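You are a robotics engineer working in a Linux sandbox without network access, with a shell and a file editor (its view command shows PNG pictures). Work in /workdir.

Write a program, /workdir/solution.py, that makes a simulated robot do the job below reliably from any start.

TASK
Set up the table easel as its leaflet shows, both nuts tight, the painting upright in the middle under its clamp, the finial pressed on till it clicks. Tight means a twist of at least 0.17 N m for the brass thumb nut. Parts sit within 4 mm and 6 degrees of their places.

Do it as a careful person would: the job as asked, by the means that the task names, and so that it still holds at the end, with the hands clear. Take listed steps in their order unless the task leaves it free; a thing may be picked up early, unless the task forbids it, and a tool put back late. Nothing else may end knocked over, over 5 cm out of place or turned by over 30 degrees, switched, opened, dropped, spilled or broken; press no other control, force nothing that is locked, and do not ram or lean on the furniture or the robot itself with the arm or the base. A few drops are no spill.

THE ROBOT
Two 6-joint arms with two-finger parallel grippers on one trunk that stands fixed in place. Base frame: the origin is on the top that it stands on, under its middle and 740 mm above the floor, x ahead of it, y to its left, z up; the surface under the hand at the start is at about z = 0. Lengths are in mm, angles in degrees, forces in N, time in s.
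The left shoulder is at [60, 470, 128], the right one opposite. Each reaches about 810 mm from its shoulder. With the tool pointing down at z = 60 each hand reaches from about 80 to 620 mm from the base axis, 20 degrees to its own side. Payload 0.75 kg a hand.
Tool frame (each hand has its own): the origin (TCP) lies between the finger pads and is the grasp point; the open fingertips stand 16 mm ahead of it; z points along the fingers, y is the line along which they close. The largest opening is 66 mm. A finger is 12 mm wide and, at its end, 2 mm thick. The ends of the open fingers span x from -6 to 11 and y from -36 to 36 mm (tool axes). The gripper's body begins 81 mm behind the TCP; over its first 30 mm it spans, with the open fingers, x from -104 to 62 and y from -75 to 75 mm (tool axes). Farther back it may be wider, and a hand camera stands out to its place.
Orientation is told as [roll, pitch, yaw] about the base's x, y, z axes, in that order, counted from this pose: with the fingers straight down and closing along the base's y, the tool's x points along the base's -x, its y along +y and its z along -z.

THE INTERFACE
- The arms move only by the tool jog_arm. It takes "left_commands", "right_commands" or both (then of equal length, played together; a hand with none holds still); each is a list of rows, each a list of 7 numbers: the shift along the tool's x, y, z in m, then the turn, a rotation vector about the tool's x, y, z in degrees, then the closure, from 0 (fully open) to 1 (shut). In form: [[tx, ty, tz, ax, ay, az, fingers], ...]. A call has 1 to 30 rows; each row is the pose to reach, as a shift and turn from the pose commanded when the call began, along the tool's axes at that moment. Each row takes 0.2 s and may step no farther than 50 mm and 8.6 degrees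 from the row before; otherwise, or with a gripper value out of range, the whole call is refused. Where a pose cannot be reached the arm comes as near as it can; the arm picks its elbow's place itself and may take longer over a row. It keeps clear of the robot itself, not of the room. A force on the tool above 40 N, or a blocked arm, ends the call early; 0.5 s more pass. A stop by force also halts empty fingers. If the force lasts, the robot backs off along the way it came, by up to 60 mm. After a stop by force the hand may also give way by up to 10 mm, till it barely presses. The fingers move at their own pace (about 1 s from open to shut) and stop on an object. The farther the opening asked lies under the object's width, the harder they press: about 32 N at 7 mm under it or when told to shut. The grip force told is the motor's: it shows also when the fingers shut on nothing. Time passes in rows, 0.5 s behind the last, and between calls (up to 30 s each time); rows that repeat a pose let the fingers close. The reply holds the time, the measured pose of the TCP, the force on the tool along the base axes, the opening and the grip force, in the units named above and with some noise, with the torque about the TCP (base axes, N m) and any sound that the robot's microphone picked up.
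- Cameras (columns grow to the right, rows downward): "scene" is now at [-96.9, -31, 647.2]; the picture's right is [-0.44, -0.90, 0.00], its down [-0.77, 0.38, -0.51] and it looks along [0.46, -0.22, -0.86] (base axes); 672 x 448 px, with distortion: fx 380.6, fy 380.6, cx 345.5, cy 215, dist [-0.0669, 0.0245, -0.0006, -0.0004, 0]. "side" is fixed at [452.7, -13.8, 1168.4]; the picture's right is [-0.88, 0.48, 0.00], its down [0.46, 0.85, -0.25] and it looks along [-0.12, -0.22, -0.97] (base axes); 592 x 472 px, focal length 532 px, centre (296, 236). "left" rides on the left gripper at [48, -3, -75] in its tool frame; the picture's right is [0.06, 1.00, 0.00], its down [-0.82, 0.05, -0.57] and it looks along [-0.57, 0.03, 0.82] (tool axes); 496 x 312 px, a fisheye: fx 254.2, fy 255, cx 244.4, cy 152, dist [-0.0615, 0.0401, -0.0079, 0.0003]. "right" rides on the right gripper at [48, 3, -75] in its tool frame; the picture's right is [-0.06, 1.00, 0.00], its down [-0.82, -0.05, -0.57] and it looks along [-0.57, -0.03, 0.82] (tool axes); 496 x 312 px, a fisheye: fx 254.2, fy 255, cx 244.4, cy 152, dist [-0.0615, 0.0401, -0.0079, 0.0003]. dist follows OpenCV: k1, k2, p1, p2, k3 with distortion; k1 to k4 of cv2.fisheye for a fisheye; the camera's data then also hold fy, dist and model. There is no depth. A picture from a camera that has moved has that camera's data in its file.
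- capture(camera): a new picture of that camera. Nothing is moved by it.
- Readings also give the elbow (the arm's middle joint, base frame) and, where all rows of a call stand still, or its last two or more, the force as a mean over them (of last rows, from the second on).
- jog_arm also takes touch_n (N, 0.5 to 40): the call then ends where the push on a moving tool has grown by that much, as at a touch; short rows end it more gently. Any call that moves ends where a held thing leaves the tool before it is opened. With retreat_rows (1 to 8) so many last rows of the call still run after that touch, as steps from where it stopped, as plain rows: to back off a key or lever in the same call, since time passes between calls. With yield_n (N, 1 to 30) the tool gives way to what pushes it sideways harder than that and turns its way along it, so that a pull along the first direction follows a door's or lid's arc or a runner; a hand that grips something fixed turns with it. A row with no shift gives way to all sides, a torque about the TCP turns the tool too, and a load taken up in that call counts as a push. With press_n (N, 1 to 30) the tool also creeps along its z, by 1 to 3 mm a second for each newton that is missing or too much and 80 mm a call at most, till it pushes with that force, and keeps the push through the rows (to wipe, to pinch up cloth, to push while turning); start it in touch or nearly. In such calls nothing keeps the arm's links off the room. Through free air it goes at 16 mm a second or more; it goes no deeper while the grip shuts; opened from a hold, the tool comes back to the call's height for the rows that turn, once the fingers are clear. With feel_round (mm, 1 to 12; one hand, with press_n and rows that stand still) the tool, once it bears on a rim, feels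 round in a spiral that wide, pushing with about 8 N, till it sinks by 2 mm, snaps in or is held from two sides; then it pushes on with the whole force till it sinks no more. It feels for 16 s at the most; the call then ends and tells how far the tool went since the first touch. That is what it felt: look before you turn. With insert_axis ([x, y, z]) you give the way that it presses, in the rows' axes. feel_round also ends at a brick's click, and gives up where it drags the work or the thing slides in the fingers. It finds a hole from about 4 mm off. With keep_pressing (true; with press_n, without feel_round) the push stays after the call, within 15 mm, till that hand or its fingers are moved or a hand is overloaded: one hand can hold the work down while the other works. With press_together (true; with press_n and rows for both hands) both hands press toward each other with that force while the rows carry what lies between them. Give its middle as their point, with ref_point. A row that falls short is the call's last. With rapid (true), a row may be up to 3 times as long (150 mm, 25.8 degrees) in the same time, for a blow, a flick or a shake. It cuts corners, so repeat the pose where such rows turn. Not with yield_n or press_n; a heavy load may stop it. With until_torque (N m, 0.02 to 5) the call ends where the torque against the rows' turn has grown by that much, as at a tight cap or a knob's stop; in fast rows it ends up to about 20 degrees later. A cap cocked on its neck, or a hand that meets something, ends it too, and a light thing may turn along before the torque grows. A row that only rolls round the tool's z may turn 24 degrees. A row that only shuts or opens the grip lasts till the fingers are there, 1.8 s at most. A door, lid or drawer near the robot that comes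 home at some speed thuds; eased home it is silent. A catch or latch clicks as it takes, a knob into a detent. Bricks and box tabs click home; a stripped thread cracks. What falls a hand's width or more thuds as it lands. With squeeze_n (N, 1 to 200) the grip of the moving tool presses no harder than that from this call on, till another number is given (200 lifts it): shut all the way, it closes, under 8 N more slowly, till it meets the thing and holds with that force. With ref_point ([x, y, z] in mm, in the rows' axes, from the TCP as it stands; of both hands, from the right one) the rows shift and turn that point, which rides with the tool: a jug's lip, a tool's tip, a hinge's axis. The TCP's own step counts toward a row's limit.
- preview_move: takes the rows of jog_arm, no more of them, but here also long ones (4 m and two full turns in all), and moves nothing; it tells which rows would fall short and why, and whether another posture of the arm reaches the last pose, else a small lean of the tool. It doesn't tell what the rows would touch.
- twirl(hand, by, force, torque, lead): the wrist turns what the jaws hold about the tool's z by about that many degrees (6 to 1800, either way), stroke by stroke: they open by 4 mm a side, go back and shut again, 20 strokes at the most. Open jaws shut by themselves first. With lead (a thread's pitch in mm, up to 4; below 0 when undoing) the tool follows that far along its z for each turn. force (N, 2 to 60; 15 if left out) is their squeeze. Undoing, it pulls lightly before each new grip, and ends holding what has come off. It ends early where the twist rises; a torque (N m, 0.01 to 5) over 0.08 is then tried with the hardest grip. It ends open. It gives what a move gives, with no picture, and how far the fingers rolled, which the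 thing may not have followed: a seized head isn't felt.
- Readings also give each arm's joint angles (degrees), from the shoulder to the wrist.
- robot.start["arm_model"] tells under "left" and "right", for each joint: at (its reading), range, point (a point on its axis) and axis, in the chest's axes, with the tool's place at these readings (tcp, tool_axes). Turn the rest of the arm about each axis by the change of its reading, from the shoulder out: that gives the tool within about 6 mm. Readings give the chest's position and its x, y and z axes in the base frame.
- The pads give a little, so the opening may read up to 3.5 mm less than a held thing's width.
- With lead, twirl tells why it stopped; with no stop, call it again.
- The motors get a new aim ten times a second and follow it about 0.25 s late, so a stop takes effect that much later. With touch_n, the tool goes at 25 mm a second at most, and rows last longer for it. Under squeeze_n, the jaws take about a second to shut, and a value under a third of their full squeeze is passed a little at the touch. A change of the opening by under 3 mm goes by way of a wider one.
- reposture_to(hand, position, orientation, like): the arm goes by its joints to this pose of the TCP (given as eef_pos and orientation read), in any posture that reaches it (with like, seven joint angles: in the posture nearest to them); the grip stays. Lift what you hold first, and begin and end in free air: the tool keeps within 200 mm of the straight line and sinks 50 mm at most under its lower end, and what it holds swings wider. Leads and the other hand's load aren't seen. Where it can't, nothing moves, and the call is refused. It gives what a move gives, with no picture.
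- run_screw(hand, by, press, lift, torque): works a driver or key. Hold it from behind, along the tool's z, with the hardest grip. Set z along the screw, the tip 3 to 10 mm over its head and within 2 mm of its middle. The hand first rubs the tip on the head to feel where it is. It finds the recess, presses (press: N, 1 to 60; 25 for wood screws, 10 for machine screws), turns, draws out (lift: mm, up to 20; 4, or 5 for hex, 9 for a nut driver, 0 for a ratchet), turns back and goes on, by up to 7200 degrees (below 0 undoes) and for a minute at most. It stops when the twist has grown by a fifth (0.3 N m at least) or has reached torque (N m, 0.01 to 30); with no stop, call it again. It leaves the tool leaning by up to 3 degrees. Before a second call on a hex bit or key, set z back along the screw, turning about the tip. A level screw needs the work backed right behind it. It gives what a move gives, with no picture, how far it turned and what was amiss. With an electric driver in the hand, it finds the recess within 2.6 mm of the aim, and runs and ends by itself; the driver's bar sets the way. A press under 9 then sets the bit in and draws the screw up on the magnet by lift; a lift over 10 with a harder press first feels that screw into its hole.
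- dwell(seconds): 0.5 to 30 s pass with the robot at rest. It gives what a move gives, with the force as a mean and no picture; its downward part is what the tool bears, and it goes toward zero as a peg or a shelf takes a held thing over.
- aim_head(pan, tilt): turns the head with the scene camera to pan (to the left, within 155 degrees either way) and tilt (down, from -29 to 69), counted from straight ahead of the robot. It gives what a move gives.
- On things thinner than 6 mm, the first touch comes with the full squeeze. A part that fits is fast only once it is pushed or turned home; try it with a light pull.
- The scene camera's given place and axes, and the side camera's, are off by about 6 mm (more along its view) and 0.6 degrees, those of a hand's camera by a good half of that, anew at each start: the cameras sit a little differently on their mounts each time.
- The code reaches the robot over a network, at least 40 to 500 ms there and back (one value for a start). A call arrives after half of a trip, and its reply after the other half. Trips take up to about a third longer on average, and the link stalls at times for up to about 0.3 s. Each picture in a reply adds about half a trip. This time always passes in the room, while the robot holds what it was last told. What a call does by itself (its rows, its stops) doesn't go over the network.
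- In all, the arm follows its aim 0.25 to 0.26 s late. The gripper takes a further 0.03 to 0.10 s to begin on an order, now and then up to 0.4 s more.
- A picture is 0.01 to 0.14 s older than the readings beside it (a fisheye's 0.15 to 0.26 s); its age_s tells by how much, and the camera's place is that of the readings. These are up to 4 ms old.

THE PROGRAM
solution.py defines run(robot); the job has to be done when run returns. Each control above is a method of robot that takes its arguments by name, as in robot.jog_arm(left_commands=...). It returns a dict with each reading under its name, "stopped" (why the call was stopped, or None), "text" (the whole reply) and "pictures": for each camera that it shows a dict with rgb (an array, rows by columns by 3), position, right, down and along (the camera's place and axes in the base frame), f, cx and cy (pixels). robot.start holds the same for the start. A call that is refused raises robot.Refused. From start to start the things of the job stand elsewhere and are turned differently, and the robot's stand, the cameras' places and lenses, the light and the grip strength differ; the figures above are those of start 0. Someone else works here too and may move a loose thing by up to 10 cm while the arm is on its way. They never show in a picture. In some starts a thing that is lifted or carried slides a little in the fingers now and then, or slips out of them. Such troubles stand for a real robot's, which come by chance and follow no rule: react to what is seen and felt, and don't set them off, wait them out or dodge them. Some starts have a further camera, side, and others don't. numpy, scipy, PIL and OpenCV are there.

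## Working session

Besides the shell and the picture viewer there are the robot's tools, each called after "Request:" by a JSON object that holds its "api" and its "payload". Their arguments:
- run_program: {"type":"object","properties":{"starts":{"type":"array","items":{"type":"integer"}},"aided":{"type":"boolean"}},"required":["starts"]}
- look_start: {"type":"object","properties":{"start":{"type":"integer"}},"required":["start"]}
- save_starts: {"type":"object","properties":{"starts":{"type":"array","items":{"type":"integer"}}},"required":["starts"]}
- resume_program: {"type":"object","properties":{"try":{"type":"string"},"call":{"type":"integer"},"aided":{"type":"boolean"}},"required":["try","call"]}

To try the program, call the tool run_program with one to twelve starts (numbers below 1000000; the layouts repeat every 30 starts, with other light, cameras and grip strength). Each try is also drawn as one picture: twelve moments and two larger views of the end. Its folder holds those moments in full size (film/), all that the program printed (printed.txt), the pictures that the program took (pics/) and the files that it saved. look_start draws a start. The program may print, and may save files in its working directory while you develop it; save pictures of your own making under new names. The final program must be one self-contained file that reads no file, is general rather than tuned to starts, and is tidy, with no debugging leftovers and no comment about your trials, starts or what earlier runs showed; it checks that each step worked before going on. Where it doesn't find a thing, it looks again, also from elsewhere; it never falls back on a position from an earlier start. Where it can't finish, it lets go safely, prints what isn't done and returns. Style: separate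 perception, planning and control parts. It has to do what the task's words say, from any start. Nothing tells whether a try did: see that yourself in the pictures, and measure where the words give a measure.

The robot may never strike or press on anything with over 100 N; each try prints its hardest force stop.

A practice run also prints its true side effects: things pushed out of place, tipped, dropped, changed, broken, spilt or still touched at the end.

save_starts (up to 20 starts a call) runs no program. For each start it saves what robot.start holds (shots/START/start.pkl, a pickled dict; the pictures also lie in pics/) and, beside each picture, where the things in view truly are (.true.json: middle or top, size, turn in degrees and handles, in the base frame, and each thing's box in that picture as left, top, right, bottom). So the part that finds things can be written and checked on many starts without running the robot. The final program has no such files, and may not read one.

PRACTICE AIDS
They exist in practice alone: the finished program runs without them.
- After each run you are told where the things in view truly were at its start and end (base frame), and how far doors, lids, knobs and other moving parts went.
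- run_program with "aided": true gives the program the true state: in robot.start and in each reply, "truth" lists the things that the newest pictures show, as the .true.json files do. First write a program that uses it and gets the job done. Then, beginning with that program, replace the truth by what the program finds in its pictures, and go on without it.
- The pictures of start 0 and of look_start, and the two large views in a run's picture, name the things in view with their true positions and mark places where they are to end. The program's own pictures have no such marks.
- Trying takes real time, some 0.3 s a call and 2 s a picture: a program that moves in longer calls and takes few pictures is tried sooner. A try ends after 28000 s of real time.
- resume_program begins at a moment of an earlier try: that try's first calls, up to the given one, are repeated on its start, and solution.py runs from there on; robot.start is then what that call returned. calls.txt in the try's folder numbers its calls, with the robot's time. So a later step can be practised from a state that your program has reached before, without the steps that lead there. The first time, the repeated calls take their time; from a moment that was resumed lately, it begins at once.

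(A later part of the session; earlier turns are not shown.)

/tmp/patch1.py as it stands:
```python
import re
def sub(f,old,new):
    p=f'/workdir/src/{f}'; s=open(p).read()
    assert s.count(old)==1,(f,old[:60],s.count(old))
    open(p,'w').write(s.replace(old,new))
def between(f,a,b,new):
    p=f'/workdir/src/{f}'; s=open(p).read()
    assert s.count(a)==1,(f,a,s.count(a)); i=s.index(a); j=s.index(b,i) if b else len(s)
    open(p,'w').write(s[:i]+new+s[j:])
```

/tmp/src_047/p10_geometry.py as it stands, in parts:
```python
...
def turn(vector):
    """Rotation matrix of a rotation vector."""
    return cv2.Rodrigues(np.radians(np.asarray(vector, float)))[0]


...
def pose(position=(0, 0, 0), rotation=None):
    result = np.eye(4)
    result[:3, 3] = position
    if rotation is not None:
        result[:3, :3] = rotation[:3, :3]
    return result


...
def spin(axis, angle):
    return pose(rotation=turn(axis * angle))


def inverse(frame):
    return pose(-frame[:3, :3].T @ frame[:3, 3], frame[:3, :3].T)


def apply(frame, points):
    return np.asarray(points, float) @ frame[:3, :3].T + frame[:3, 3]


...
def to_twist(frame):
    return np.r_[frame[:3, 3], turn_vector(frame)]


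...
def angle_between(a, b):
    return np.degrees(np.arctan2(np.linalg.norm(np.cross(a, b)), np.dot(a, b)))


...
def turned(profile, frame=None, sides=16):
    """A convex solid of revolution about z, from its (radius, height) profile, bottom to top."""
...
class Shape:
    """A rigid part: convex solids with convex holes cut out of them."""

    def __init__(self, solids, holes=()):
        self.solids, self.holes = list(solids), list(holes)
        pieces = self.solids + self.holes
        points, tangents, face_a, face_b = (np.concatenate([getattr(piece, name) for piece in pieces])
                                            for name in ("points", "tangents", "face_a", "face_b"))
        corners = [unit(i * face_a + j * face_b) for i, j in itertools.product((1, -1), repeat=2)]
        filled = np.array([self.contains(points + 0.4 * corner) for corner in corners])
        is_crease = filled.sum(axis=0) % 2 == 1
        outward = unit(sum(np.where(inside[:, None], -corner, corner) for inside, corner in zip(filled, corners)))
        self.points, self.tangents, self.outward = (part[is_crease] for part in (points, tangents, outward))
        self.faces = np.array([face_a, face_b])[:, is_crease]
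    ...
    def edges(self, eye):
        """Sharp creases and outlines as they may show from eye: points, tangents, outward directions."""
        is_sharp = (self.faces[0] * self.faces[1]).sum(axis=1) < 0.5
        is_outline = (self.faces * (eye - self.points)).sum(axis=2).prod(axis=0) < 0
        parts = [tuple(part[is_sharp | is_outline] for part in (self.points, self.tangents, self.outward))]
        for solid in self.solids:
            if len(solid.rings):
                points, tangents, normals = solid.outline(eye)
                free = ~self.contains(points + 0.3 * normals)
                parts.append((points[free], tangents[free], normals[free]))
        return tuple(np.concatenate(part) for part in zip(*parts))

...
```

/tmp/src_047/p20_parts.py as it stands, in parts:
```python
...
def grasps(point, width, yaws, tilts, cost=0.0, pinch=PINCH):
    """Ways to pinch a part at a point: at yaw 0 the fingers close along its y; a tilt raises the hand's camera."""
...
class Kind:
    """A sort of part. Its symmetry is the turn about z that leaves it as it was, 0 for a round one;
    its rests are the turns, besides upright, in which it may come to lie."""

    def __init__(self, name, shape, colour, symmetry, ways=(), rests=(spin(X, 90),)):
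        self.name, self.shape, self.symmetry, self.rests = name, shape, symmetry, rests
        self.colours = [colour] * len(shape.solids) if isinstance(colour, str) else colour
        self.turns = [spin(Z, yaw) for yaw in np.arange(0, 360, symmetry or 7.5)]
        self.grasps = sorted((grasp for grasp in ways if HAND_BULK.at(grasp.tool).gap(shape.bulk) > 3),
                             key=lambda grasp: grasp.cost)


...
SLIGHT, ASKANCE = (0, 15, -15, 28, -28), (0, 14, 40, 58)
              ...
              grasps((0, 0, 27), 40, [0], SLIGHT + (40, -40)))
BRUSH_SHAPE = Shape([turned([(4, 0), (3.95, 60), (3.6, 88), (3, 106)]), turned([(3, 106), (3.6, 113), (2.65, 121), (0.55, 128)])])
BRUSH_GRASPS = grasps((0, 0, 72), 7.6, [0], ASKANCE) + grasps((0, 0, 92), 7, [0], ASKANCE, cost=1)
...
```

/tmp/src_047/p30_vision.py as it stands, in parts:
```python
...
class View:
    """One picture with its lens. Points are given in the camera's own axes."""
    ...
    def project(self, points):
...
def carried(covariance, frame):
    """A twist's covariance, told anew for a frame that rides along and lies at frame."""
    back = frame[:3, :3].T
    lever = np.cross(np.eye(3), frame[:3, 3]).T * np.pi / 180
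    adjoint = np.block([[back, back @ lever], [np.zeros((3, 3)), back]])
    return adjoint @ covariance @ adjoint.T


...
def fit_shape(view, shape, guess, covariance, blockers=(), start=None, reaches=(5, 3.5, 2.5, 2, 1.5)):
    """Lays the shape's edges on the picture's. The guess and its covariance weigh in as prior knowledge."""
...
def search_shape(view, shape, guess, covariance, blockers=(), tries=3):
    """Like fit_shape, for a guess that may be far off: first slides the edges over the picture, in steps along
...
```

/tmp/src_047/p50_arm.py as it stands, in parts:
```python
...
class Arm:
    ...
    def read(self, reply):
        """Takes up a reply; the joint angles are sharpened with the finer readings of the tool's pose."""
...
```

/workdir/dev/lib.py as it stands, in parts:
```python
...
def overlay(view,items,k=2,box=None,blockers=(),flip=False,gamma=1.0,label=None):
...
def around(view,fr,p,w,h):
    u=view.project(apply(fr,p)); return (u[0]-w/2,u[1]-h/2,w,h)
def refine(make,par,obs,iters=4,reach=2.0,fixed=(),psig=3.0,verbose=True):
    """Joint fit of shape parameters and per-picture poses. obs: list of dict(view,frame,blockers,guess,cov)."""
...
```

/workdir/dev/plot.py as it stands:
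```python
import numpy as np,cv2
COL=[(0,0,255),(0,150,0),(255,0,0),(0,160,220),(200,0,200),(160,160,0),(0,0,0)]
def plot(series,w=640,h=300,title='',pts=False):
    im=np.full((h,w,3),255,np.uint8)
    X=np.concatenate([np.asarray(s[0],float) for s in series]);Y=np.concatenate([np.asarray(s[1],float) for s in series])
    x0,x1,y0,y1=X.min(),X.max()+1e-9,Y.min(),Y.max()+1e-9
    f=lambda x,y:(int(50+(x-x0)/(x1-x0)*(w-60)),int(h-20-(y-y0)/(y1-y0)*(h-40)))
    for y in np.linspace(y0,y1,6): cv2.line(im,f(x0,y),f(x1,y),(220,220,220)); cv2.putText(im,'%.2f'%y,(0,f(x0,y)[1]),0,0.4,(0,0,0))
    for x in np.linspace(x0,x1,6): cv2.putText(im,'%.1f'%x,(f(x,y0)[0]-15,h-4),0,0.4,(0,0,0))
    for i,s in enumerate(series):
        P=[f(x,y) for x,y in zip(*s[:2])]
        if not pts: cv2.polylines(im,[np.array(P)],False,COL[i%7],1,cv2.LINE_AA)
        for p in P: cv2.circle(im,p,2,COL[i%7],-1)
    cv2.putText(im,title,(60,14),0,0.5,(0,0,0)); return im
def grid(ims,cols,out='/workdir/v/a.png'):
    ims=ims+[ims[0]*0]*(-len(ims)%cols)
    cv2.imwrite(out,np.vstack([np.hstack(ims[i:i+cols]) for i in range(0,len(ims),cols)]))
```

View /workdir/v/a.png

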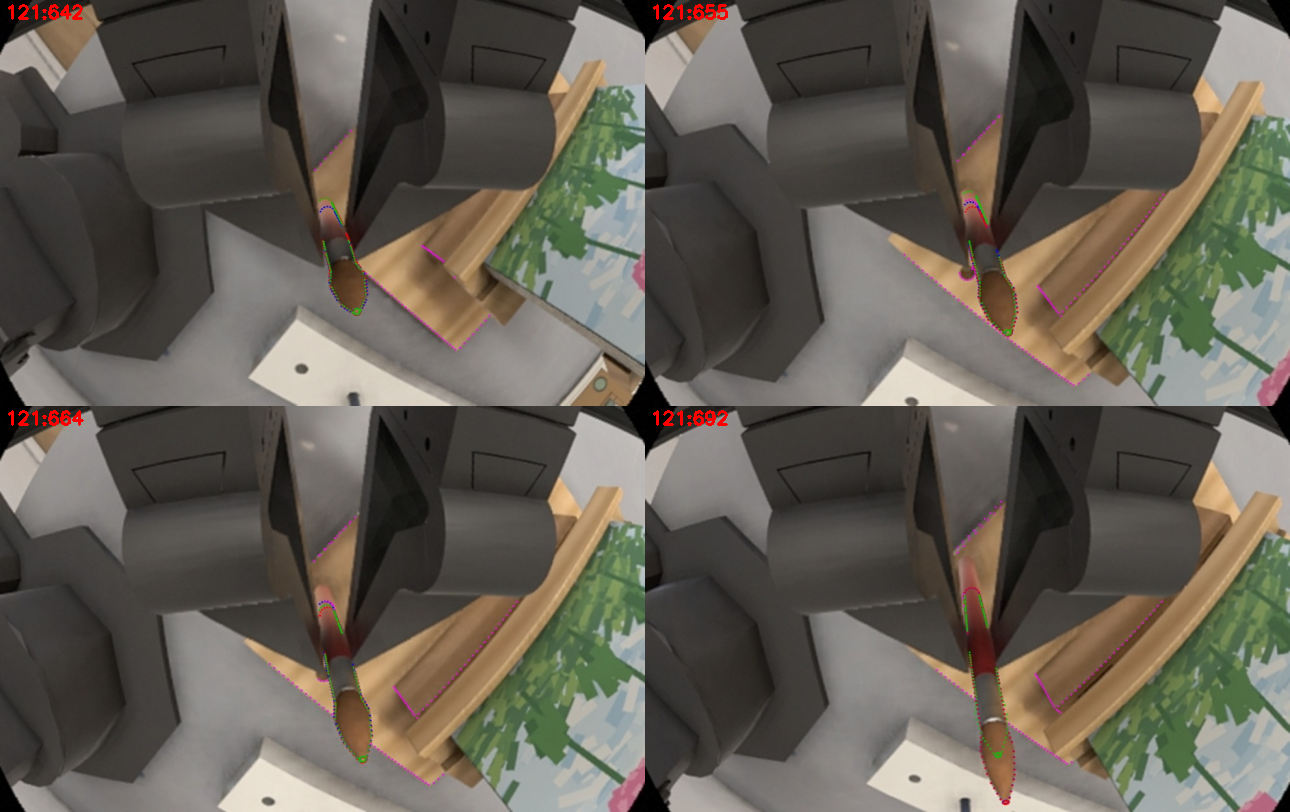

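```bash
cd /workdir && cat > dev/t_br.py <<'EOF'
import sys; sys.path.insert(0,'/workdir/dev')
from lib import *
import lib as L
KN={k.name:k for k in vars(L).values() if isinstance(k,Kind)}
def load(run,n,kind):
    FT=[f for f in pickle.load(open(f'/workdir/runs/{run}/fits.pkl','rb')) if f['n']==n and f['kind']==kind]
    f=FT[0]; v=View(f['pic'],f['pose']); bl=[(FINGERS[a] if isinstance(a,int) else KN[a].shape,b) for a,b in f['blockers']]
    return v,bl,FT
if __name__=='__main__':
  ims=[]
  for n in (642,655,664,692):
    v,bl,FT=load('047_start121',n,'red brush'); g=FT[0]['guess']; cov=FT[1]['cov']
    tool=inverse(NOMINAL_MOUNT['right'])
    fr=Fit(*FT[1]['fit']).frame; tip=apply(fr,(0,0,118)); out=[]
    for a in range(-6,13,2):
        R=turn(tool[:3,1]*-a); st=pose(tip+R@(fr[:3,3]-tip),R@fr[:3,:3])
        f=fit_shape(v,BRUSH_SHAPE,g,cov*2,bl,st,reaches=(2.5,2,1.5)); out.append((f.evidence,f))
        print(n,a,'%.2f/%d ev %.1f'%(f.share,f.count,f.evidence),to_twist(inverse(g)@f.frame).round(1),v.project(f.frame[:3,3]).round())
    f=max(out,key=lambda o:o[0])[1]
    box=around(v,f.frame,(0,0,60),70,130)
    ims+=[overlay(v,[],4,box,flip=True),overlay(v,[(BRUSH_SHAPE,f.frame)],4,box,bl,flip=True)]
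  cv2.imwrite('v/a.png',np.vstack([np.hstack(ims[:4]),np.hstack(ims[4:])]))
EOF
python3 dev/t_br.py | awk '{print}' | cut -c1-110 | awk 'NR%10>=3 || NR%10==0' ; grep -h -A1 "STEP 13" runs/047*/log.txt | grep work | cut -c1-120
```

```text
642 -2 0.77/73 ev 25.5 [-1.4  0.4 -0.9  0.   0.7  0. ] [244. 148.]
642 0 0.83/82 ev 32.5 [-4.6 -2.  -1.9 -1.2  2.3  0. ] [245. 153.]
642 2 0.78/75 ev 27.0 [-1.6  0.2 -1.1 -0.1  0.8  0. ] [244. 148.]
642 4 0.75/77 ev 26.0 [-2.5 -0.2 -1.9 -0.4  1.3  0. ] [244. 150.]
642 6 0.62/65 ev 12.5 [-4.8 -1.7 -0.3 -0.9  2.3 -0. ] [245. 153.]
642 8 0.35/37 ev -16.0 [-18.1 -10.2  -2.4  -5.4   9.3  -0. ] [250. 176.]
642 10 0.54/56 ev 4.5 [-4.5 -1.5  0.1 -0.7  1.9 -0. ] [245. 153.]
642 12 0.40/42 ev -11.0 [-9.  -4.1 -1.9 -1.8  4.  -0. ] [246. 160.]
655 -2 0.87/81 ev 34.5 [-0.6  1.   1.7 -0.4  1.2 -0.1] [243. 146.]
655 0 0.87/80 ev 34.0 [-1.   0.6  1.4 -0.6  1.5 -0. ] [243. 147.]
655 2 0.83/80 ev 32.0 [-6.8 -2.8 -1.3 -2.5  4.7 -0. ] [245. 157.]
655 4 0.81/85 ev 32.5 [-8.6 -4.3  0.4 -3.2  5.5 -0. ] [246. 160.]
655 6 0.83/85 ev 33.5 [-8.7 -4.4  0.3 -3.2  5.5 -0. ] [247. 160.]
655 8 0.53/57 ev 3.0 [-13.9  -7.1   1.3  -4.7   8.3   0. ] [248. 168.]
655 10 0.25/34 ev -34.0 [-17.5  -6.1   1.3  -4.1  10.1  -0.1] [244. 173.]
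655 12 0.25/33 ev -33.0 [-17.2  -5.4   1.8  -3.7   9.8  -0.1] [244. 172.]
664 -2 0.78/89 ev 32.0 [-2.2  0.7  1.7 -1.1  3.6  0.1] [243. 148.]
664 0 0.86/89 ev 37.5 [-3.4 -0.3  1.1 -1.7  4.3  0.1] [243. 150.]
664 2 0.89/88 ev 38.5 [-3.7 -0.5  1.4 -1.8  4.4  0.1] [244. 151.]
664 4 0.75/77 ev 26.0 [-13.7  -6.8   1.2  -5.1   9.7   0.1] [247. 168.]
664 6 0.75/80 ev 26.5 [-13.8  -6.8   1.1  -5.2   9.8   0.1] [247. 168.]
664 8 0.54/56 ev 4.5 [-18.4  -9.3   0.6  -6.6  12.4   0.2] [248. 176.]
664 10 0.40/53 ev -13.0 [-15.3  -5.4   1.3  -4.4  10.5   0.2] [245. 169.]
664 12 0.27/36 ev -31.0 [-26.4  -9.    4.2  -6.2  16.    0.2] [244. 187.]
692 -2 0.86/108 ev 45.0 [-6.4 -2.2  1.2 -2.1  5.9  0. ] [244. 165.]
692 0 0.85/105 ev 43.5 [-7.3 -2.7  1.3 -2.4  6.3 -0. ] [244. 167.]
692 2 0.86/108 ev 45.5 [-7.3 -2.7  1.3 -2.3  6.3 -0. ] [244. 167.]
692 4 0.69/91 ev 25.0 [-13.   -5.2   1.   -3.8   9.5  -0. ] [245. 176.]
692 6 0.68/89 ev 23.5 [-13.6  -5.5   2.3  -3.8   9.6  -0.1] [245. 176.]
692 8 0.69/92 ev 25.5 [-13.5  -5.4   2.5  -3.7   9.5  -0.1] [245. 176.]
692 10 0.68/90 ev 24.0 [-12.9  -5.1   1.2  -3.7   9.4  -0. ] [245. 176.]
692 12 0.43/59 ev -9.5 [-29.4 -12.9   3.3  -8.3  19.   -0.1] [247. 202.]
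[628 1200s]  work red brush [ 378. -400.    6.] right cost 3.68 tilt 40 w 7.6 open 25.6 
[574 994s]  work red brush [ 234. -416.    6.] right cost 2.77 tilt 14 w 7.6 open 25.6 
[650 1345s]  work red brush [ 387. -405.    7.] right cost 3.48 tilt 40 w 7.6 open 25.6 
[573 1120s]  work red brush [ 178. -389.    6.] right cost 4.16 tilt 14 w 7.6 open 25.6 
[880 1613s]  work red brush [ 208. -407.    6.] right cost 3.18 tilt 40 w 7.6 open 25.6 
[726 1363s]  work red brush [ 408. -397.    7.] right cost 2.7 tilt 40 w 7.6 open 25.6 
[676 1310s]  work red brush [ 417. -405.    7.] right cost 3.25 tilt 14 w 7.6 open 25.6 
[675 1150s]  work red brush [ 214. -421.    7.] right cost 3.89 tilt 0 w 7.6 open 25.6 
```

View /workdir/v/a.png

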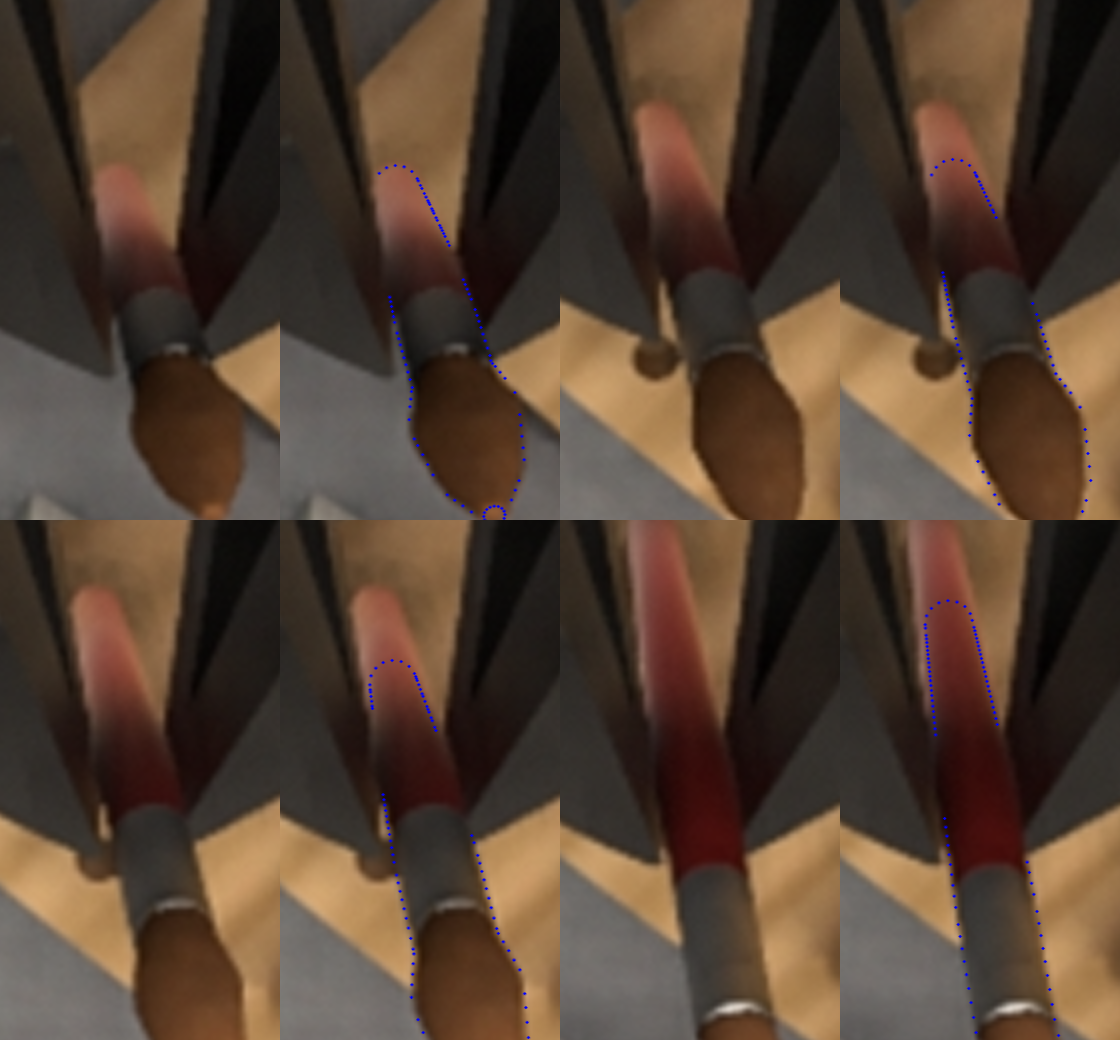

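```bash
cd /workdir && cat > /tmp/v.py <<'EOF'
import sys,glob; sys.path.insert(0,'/workdir/dev')
from t_br import *
c=[]
for d in glob.glob('runs/04[37]_*')+glob.glob('runs/035_*'):
    try: FT=pickle.load(open(d+'/fits.pkl','rb'))
    except Exception: continue
    seen=set()
    for f in FT:
        if 'brush' in f['kind'] and f['n'] not in seen and f['fit'][2]>.7:
            seen.add(f['n']); fr=f['fit'][0]; mid=apply(fr,(0,0,90)); ang=angle_between(-mid,fr[:3,2]); W=f['pose']@fr
            c.append((d[5:],f['n'],f['kind'],np.linalg.norm(mid),ang,f['fit'][2],f['fit'][3],W[2,3],W[2,2]))
pickle.dump(c,open('/tmp/brushfits.pkl','wb')); print(len(c))
c.sort(key=lambda r:-np.sin(np.radians(r[4]))/r[3]); ims=[]; runs=set()
for r in c:
    if r[0] in runs or len(ims)>=12: continue
    runs.add(r[0]); print(r[:3],np.round(r[3:],1)); v,bl,FT=load(*r[:3]); fr=FT[0]['fit'][0]; box=around(v,fr,(0,0,85),46,170)
    ims+=[overlay(v,[],4,box,flip=True,gamma=.7),overlay(v,[(BRUSH_SHAPE,fr)],4,box,bl,flip=True,gamma=.7)]
cv2.imwrite('v/a.png',np.hstack(ims[:8]))
EOF
python3 /tmp/v.py
```

```text
281
('047_start121', 922, 'red brush') [ 94.3  73.9   0.9 100.   34.2   1. ]
('047_start125', 344, 'red brush') [ 82.   52.8   0.9 115.   35.5   1. ]
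('047_start139', 413, 'red brush') [79.3 36.2  0.8 96.  50.2  1. ]
('047_start147', 695, 'red brush') [79.9 36.   0.9 98.  15.4  1. ]
('043_start124', 706, 'red brush') [ 77.3  32.9   0.8 105.   49.7   1. ]
('043_start130', 770, 'red brush') [88.2 37.9  0.8 88.  14.9  1. ]
```

View /workdir/v/a.png

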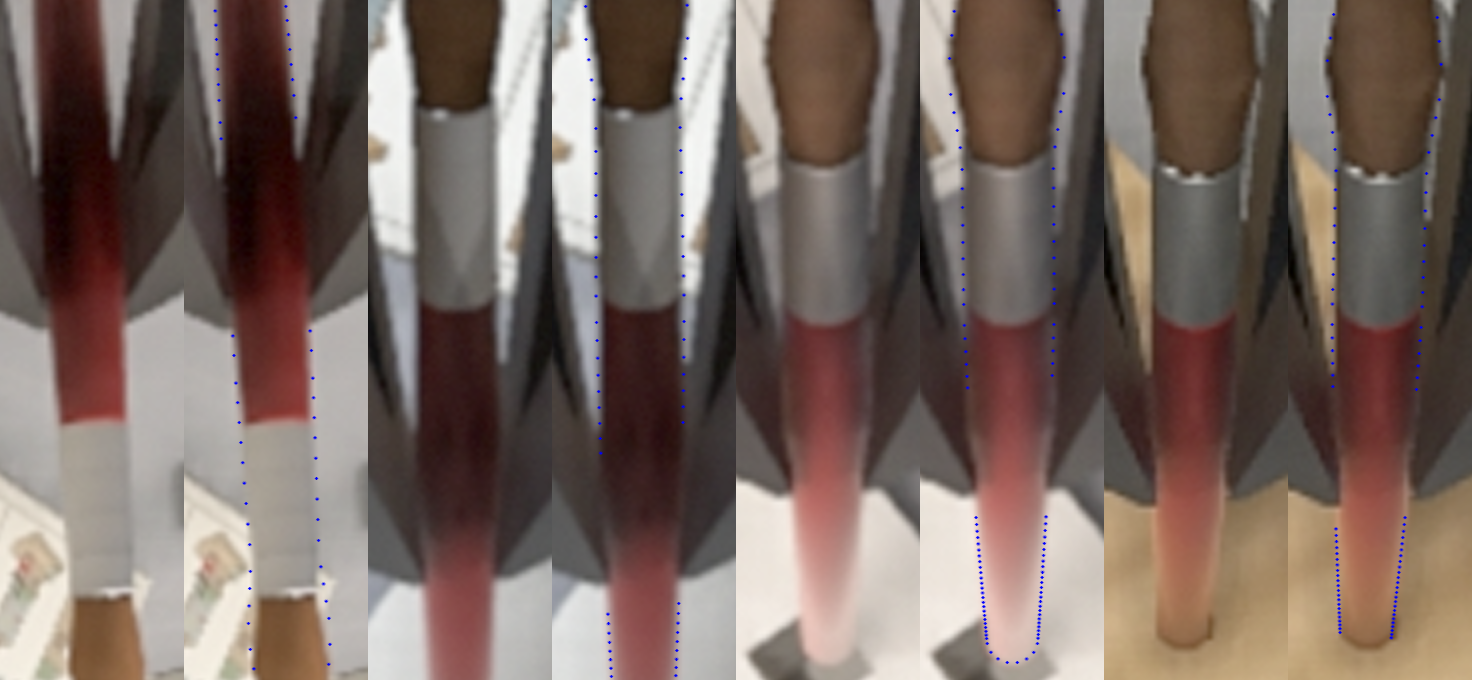

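```bash
cd /workdir && cat > /tmp/p3.py <<'EOF'
exec(open('/tmp/patch1.py').read())
sub('p10_geometry.py','''    """A rigid part: convex solids with convex holes cut out of them."""

    def __init__(self, solids, holes=()):
        self.solids, self.holes = list(solids), list(holes)
''','''    """A rigid part: convex solids with convex holes cut out of them, and bands (radius, height) round its z where
    its colour changes."""

    def __init__(self, solids, holes=(), bands=()):
        self.solids, self.holes = list(solids), list(holes)
        around = np.array([turn(Z * angle) @ X for angle in range(0, 360, 15)])
        self.bands = [(radius * around + height * Z, np.cross(Z, around), around) for radius, height in bands]
''')
sub('p10_geometry.py','''for part in (self.points, self.tangents, self.outward))]
        for solid''','''for part in (self.points, self.tangents, self.outward)), *self.bands]
        for solid''')
EOF
python3 /tmp/p3.py; cat > dev/t_br2.py <<'EOF'
import sys,glob; sys.path.insert(0,'/workdir/dev')
from t_br import *
c=pickle.load(open('/tmp/brushfits.pkl','rb'))
def make(r0,r1,r2,za,zb,ra,rb,b0,b1,zb1,b2,zb2,b3,top):
    return Shape([turned([(r0,0),(r1,50)]),turned([(r1,50),(r2,za)]),turned([(ra,za),(rb,zb)]),turned([(b0,zb),(b1,zb1),(b2,zb2),(b3,top)])],bands=[(max(ra,r2),za),(rb,zb)])
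par=dict(r0=4,r1=3.95,r2=3.5,za=90,zb=105,ra=3.4,rb=3,b0=2.7,b1=3.5,zb1=113,b2=2.65,zb2=121,b3=.55,top=128)
rng=np.random.default_rng(0)
c=[r for r in c if r[3]<170 and r[6]>60 and r[4]>14 and not(r[0]=='047_start121' and r[1]>650)]; rng.shuffle(c); print(len(c)); obs=[]
for r in c[:70]:
    v,bl,FT=load(r[0],int(r[1]),r[2]); f=FT[0]; obs.append(dict(view=v,frame=f['fit'][0],blockers=bl,guess=f['guess'],cov=f['cov'],id=r[:2]))
for za,zb in ((88,103),(90,105),(92,106),(90,107),(88,106),(86,104)):
    sh=make(**dict(par,za=za,zb=zb)); print(za,zb,np.mean([fit_shape(o['view'],sh,o['guess'],o['cov'],o['blockers'],o['frame'],reaches=(3,2,1.5)).evidence for o in obs]))
print('old',np.mean([fit_shape(o['view'],BRUSH_SHAPE,o['guess'],o['cov'],o['blockers'],o['frame'],reaches=(3,2,1.5)).evidence for o in obs]))
par=refine(make,par,obs,iters=3,reach=3.5,fixed=('top',),psig=1.5); par=refine(make,par,obs,iters=5,reach=2,fixed=('top',),psig=1.5)
print(np.mean([o['fit'].evidence for o in obs]),np.mean([o['fit'].share for o in obs])); pickle.dump(par,open('/tmp/bp.pkl','wb'))
sh=make(**par); ims=[]
for o in obs[:8]: ims+=[overlay(o['view'],[(sh,o['frame'])],3,around(o['view'],o['frame'],(0,0,92),50,220),o['blockers'],flip=True,gamma=.7)]
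cv2.imwrite('v/a.png',np.hstack(ims))
EOF
python3 dev/t_br2.py
```

```text
95
88 103 26.97142857142857
90 105 32.2
92 106 36.45
90 107 36.378571428571426
88 106 32.207142857142856
86 104 28.3
old 35.98571428571429
r0=4.05(0.04)  r1=3.93(0.02)  r2=3.46(0.02)  za=91.72(0.09)  zb=107.00(0.07)  ra=3.35(0.02)  rb=3.06(0.01)  b0=2.88(0.03)  b1=3.58(0.02)  zb1=114.68(0.14)  b2=2.50(0.05)  zb2=121.83(0.21)  b3=0.58(0.01)
r0=4.02(0.04)  r1=3.91(0.02)  r2=3.46(0.02)  za=91.93(0.09)  zb=107.47(0.07)  ra=3.35(0.03)  rb=3.06(0.02)  b0=2.90(0.04)  b1=3.58(0.02)  zb1=114.78(0.16)  b2=2.50(0.05)  zb2=121.92(0.21)  b3=0.59(0.01)
43.72857142857143 0.8149179379864607
```

View /workdir/v/a.png

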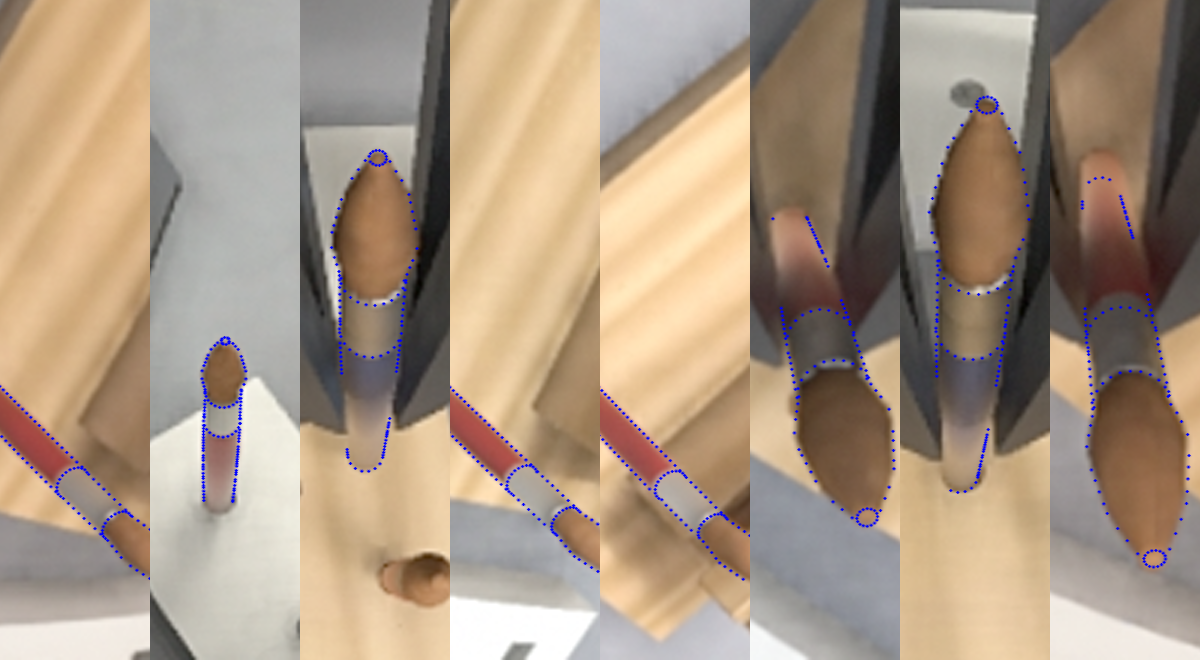

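```bash
cd /workdir && cat > /tmp/p3.py <<'EOF'
exec(open('/tmp/patch1.py').read())
between('p20_parts.py','BRUSH_SHAPE =','LEANS =','''BRUSH_SHAPE = Shape([turned([(4, 0), (3.9, 50), (3.45, 92)]), turned([(3.35, 92), (3.05, 107.8)]),
                     turned([(2.9, 107.8), (3.6, 114.9), (2.5, 122), (0.6, 128)])], bands=[(3.45, 92), (3.05, 107.8)])
BRUSH_GRASPS = grasps((0, 0, 72), 7.4, [0], ASKANCE) + grasps((0, 0, 92), 6.9, [0], ASKANCE, cost=1)
RED_BRUSH, BLUE_BRUSH = (Kind(colour + " brush", BRUSH_SHAPE, [colour], 0, BRUSH_GRASPS) for colour in ("red", "blue"))
''')
sub('p20_parts.py','''    """A sort of part. Its symmetry is the turn about z that leaves it as it was, 0 for a round one;
    its rests are the turns, besides upright, in which it may come to lie."""''','''    """A sort of part, of one colour or with one for each of its first solids. Its symmetry is the turn about z that
    leaves it as it was, 0 for a round one; its rests are the turns, besides upright, in which it may come to lie."""''')
EOF
python3 /tmp/p3.py; cat > /tmp/v.py <<'EOF'
import sys,glob; sys.path.insert(0,'/workdir/dev')
from t_br import *
ims=[]
mount=NOMINAL_MOUNT['right']; prev=None
for n in (642,649,655,659,664,669,674,678,682,687,692):
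    v,bl,FT=load('047_start121',n,'red brush')
    if prev is None: prev=taken=FT[0]['guess']
    res=[]
    def about(g,cov,tr): return search_shape(v,BRUSH_SHAPE,g,carried(cov,pose(-PINCH)@mount@g),bl,tr)
    piv=lambda g,a: inverse(mount)@pose(PINCH)@spin(Y,a)@pose(-PINCH)@mount@g
    res=[about(taken,GRIP,2),about(prev,SLIP,4)]+[about(piv(prev,a),SLIP,4) for a in (-7,7)]
    tw=lambda f:to_twist(pose(-PINCH)@mount@f.frame@inverse(pose(-PINCH)@mount@taken))[[0,2,4]].round(1)
    print(n,*['%.0f%s%d'%(f.evidence,tw(f),v.project(f.frame[:3,3])[1]) for f in res])
    f=max(res,key=lambda f:f.evidence); prev=f.frame
    ims+=[overlay(v,[(BRUSH_SHAPE,f.frame)],3,around(v,f.frame,(0,0,80),42,200),bl,flip=True,gamma=.7)]
cv2.imwrite('v/a.png',np.hstack(ims))
EOF
python3 /tmp/v.py
```

```text
642 40[-1.9 -0.5 -2.4]153 40[-1.7 -1.  -2.4]153 39[-1.8 -1.  -2.4]153 40[-1.8 -0.9 -2.4]153
649 42[-1.5 -0.3 -4.3]156 45[-1.3 -1.1 -4.3]156 44[-1.5 -0.8 -4.4]156 43[-1.3 -1.1 -4.3]156
655 37[-0.8 -0.1 -5.5]157 44[-1.1 -0.9 -6.2]160 42[-1.4 -0.5 -6.4]160 42[-1. -1. -6.]159
659 46[-1.2  0.2 -8.3]163 47[-1.1 -0.2 -8.4]164 43[-1.2 -0.1 -8.4]164 48[-1.1 -0.2 -8.4]164
664 12[ 0.7  0.4 -6.9]158 42[ -1.    0.9 -10.8]167 44[ -1.1   1.1 -10.9]167 42[ -1.    0.9 -10.8]167
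669 10[ 1.3  0.6 -6.9]157 46[ -0.7   1.4 -14.3]173 45[ -0.9   1.9 -14.6]174 46[ -0.6   1.3 -14.2]173
674 10[ 0.   0.2 -5.1]155 44[ -0.8   1.9 -16.2]177 42[ -0.9   2.2 -16.3]177 44[ -0.7   1.8 -16.1]177
678 9[-0.2  0.2 -5.2]156 44[ -0.7   3.1 -17.5]178 45[ -0.4   1.7 -17.2]178 44[ -0.7   3.1 -17.5]178
682 11[-0.2  0.4 -6.8]159 46[  0.1   1.7 -19.9]183 45[ -0.1   2.2 -20.1]183 44[  0.2   1.5 -19.7]183
687 4[-1.2  0.1 -4.2]155 41[  0.6   1.1 -20.7]185 40[  0.3   1.7 -21.5]186 42[  0.6   1.2 -20.7]185
692 -4[-1.1  0.3 -4.8]156 43[  0.5   1.8 -23.6]190 45[  0.4   2.  -23.7]190 46[  1.    1.1 -22.3]187
```

View /workdir/v/a.png

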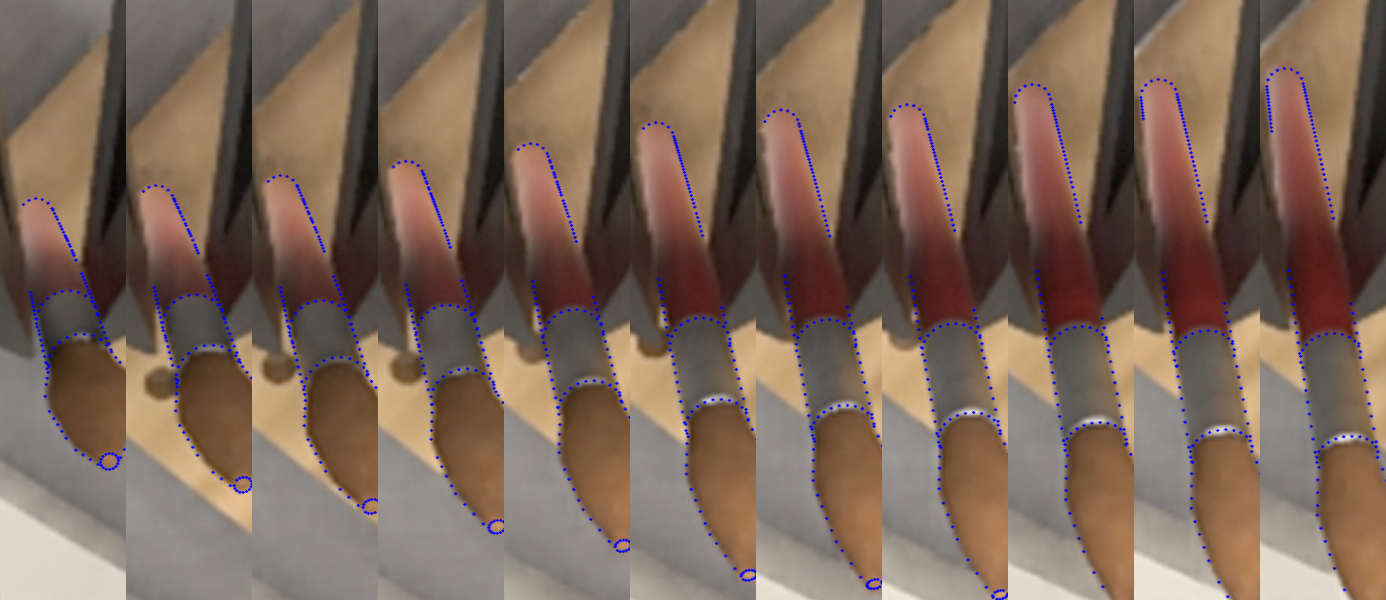

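```bash
cd /workdir && awk '/STEP 8/{f=1} /STEP 9/{f=0} f' runs/047_start138/log.txt | grep -v "push 4.0" | cut -c1-120 | sed 's/  */ /g; s/ [0-9]*s\]/]/' | head -52
```

```text
[470] STEP 8 mast
[470] work mast [ 414. -404. 7.] right cost 4.83 tilt 40 w 12 open 30.0 
[473] fit mast 0.74/69 [-1.2 -1.5 0. -0.1 -0. -4.9]
[473] confirm mast True colour 0.85 [ 413. -403.] -88
[473] work mast [ 413. -403. 7.] right cost 3.09 tilt 40 w 12 open 30.0 
[475] fit mast 0.74/67 [-0.3 0.2 -0.1 0. -0. -1. ]
[475] confirm mast True colour 0.91 [ 413. -403.] -88
[479] picked 10.9 q [-11. 5. 108. 39. 80. 66.]
[483] fit mast 0.82/107 [ 0.1 0.5 -0.4 0.2 0. -0.2]
[483] fit mast 0.83/107 [ 0. 0.5 -0.8 0.2 -0. -0.2]
[483] fit mast 0.60/77 [-0.3 0.6 -1.8 0.2 0. -1.5]
[483] fit base 0.83/69 [ 1.2 -0.9 -0. -0.1 -0.1 0.2]
[483] fit head rail 0.90/28 [ 0.7 0.2 0.1 -0.3 -0.6 1.1]
[483] fit ledge 0.48/20 [ 0.1 -0.1 0. 0.1 0.1 -0.5]
[484] brought; release 0.0 q [ 18. 6. 71. 41. 95. 120.]
[489] push -4.0 -> [ 0.2 -1.3 0.1] F [4. 1. 4.]
[491] fit mast 0.82/107 [ 0.4 0.5 -0.4 0.2 -0.1 -0.2]
[491] fit mast 0.81/107 [ 0.3 -0.1 -0.4 -0. -0.2 -0. ]
[491] fit mast 0.58/72 [ 0.4 -0. -1.3 -0. -0.2 -0.2]
[491] fit base 0.98/55 [-0.4 -0.9 0.4 -0.1 0. -0.1]
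[491] fit head rail 0.29/18 [-0. 0.1 0. -0. 0. -0.2]
[491] fit ledge 0.59/29 [-0. -0.1 0. 0. -0. -0.2]
[495] push -4.0 -> [-0.5 -0.6 -1.2] F [2. 1. 2.]
[497] fit mast 0.80/102 [ 0.5 0.5 -0.5 0.2 -0.1 -0.3]
[497] fit mast 0.79/103 [ 0.1 0.1 -0.5 0. -0.1 -0.1]
[497] fit mast 0.57/74 [-0.1 -0. -1.8 -0. -0.1 -0.4]
[497] fit base 0.96/50 [ 0.1 -0.3 0.1 -0. -0. 0. ]
[497] fit head rail 0.47/35 [ 0. 0.1 -0. -0. 0. -0.2]
[497] fit ledge 0.67/33 [ 0. -0. 0. 0. -0. -0.1]
[500] push -4.0 -> [ 0.4 -0.8 -0. ] F [ 4. -0. 4.]
[502] fit mast 0.73/94 [ 0.1 -0.5 -0.3 -0.2 -0. -0.1]
[502] fit mast 0.76/97 [-0.1 -0.8 -0.4 -0.3 -0.1 0.1]
[502] fit mast 0.53/66 [-1.1 -1.2 -1.2 -0.5 0.3 -1.7]
[502] fit base 0.92/47 [ 0. 0.3 0. 0. 0. -0.1]
[502] fit head rail 0.53/40 [ 0. 0. -0. -0. 0. -0.1]
[502] fit ledge 0.70/47 [ 0. -0.1 0. 0. -0. -0.2]
[505] push -4.0 -> [ 0.3 -2. 0.2] F [-1. -1. 2.]
[507] fit mast 0.80/102 [ 1.1 -0.1 -0.4 -0. -0.4 -0. ]
[507] fit mast 0.81/105 [ 0.9 0.4 -0.6 0.1 -0.4 -0. ]
[507] fit mast 0.59/74 [ 1. 0.4 -1.1 0.1 -0.4 -0.3]
[507] fit base 1.00/47 [-0.1 0.1 0.1 0. 0. -0.1]
[507] fit head rail 0.51/33 [ 0. 0.1 -0. -0. -0. -0.1]
[507] fit ledge 0.66/27 [ 0. 0. -0. -0. 0. 0.2]
[512] push -4.0 -> [-0.2 0.4 -1.5] F [2. 0. 0.]
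[514] fit mast 0.76/97 [ 1.1 -0. -0.5 0. -0.4 -0.1]
[514] fit mast 0.76/99 [ 0. 0.1 -0.5 0. -0.1 -0.1]
[514] fit mast 0.56/70 [-0.5 -0.4 0.1 -0.3 0.3 -0.1]
[514] fit base 1.00/37 [ 0.2 -0.1 0.1 -0. -0. 0.1]
[514] fit head rail 0.61/47 [-0. 0.1 0. -0. 0. -0.2]
[514] fit ledge 0.70/28 [-0. -0. -0. -0. -0. -0.1]
[517] push -4.0 -> [-0.3 -1. -0. ] F [4. 1. 5.]
[519] fit mast 0.79/103 [ 1.1 0. -0.4 0. -0.4 -0.2]
```

```bash
cd /workdir && awk '/STEP 8/{f=1} /STEP 9/{f=0} f' runs/047_start138/log.txt | grep "push -\|SETB\|picked\|brought\|SEATED\|work" | cut -c1-120 | sed 's/  */ /g; s/ [0-9]*s\]/]/; s/push //; s/-> //' | tail -n +11 | tr '\n' ';' ; python3 dev/dx.py 2 0.65 047_start138:483 047_start138:p497 047_start138:514 047_start138:619
```

```text
[521] -4.0 [ 0.1 -1.3 -0.5] F [3. 2. 3.];[530] -4.0 [ 1. -0.6 0.2] F [ 0. -1. 1.];[534] -4.0 [-0.2 -1.4 0. ] F [4. 1. 5.];[538] -4.0 [ 0.3 -0.9 -1.1] F [1. 1. 0.];[542] -4.0 [ 0.3 -1.3 0.2] F [ 1. -0. 1.];[550] -4.0 [ 0.4 -1.2 0.4] F [1. 1. 2.];[555] -4.0 [-1.3 -0.4 0. ] F [ 5. -0. 7.];[560] -4.0 [-0.7 -1.3 0.1] F [ 4. -0. 7.];[566] -4.0 [ 0.2 -1.6 -1.4] F [2. 0. 1.];[572] -4.0 [-0.3 -1.3 0.2] F [ 1. -0. 2.];[578] -4.0 [ 0.2 -0.7 0.1] F [0. 0. 2.];[584] -4.0 [-0.7 -0.5 -1.3] F [ 2. 0. -0.];[588] -4.0 [ 0.3 -0.2 0.3] F [2. 1. 1.];[593] -4.0 [-0.3 -0.3 0.4] F [ 2. -2. 4.];[599] -4.0 [-0.4 -2.1 0.2] F [3. 0. 3.];[605] -4.0 [-1.5 -1. 0. ] F [ 3. -0. 6.];[609] -4.0 [ 0.3 -0.3 -1.2] F [ 2. 0. -0.];[618] -4.0 [-1.6 -1.8 0.2] F [4. 0. 4.];[620] SETBACK the mast doesn't go in;[625] brought; release 0.0 q [ 17. 5. 74. 43. 93. 118.];[632] -4.0 [-0.5 -0.4 0.4] F [1. 1. 1.];[640] -4.0 [-1.9 -0.7 -1.3] F [5. 2. 5.];[645] -4.0 [-0.3 -1.1 0.1] F [1. 0. 0.];[651] -4.0 [-0.1 -1.5 0.2] F [ 0. -1. -0.];[656] -4.0 [ 0.7 -1.3 -0.3] F [ 2. -0. 2.];[660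] -4.0 [ 0.3 -0.2 -0.2] F [ 5. -0. 5.];[664] -4.0 [-0.5 -0.4 -2. ] F [-0. 0. 0.];[665] -6.5 [-0.6 0.3 -9.5] F [ 2. -0. 2.];[678] -4.0 [-0.2 0.2 -7.1] F [-1. 0. -1.];[679] -6.5 [-0.4 -0. -7.9] F [4. 1. 1.];[681] -2.5 [-0.6 -0. -0.3] F [3. 1. 2.];[686] SEATED -0.36 0.52 0.46;[ WARN:0@0.173] global loadsave.cpp:275 findDecoder imread_('/workdir/runs/047_start138/dbg_619.jpg'): can't open/read file: check file path/integrity
Traceback (most recent call last):
  File "/workdir/dev/dx.py", line 12, in <module>
    im=cv2.resize(im,None,fx=k,fy=k,interpolation=cv2.INTER_CUBIC if k>1 else cv2.INTER_AREA) if not ims else cv2.resize(im,ims[0].shape[1::-1],interpolation=cv2.INTER_CUBIC if im.shape[0]<ims[0].shape[0] else cv2.INTER_AREA)
                                                                                                                                                                                 ^^^^^^^^
AttributeError: 'NoneType' object has no attribute 'shape'
```

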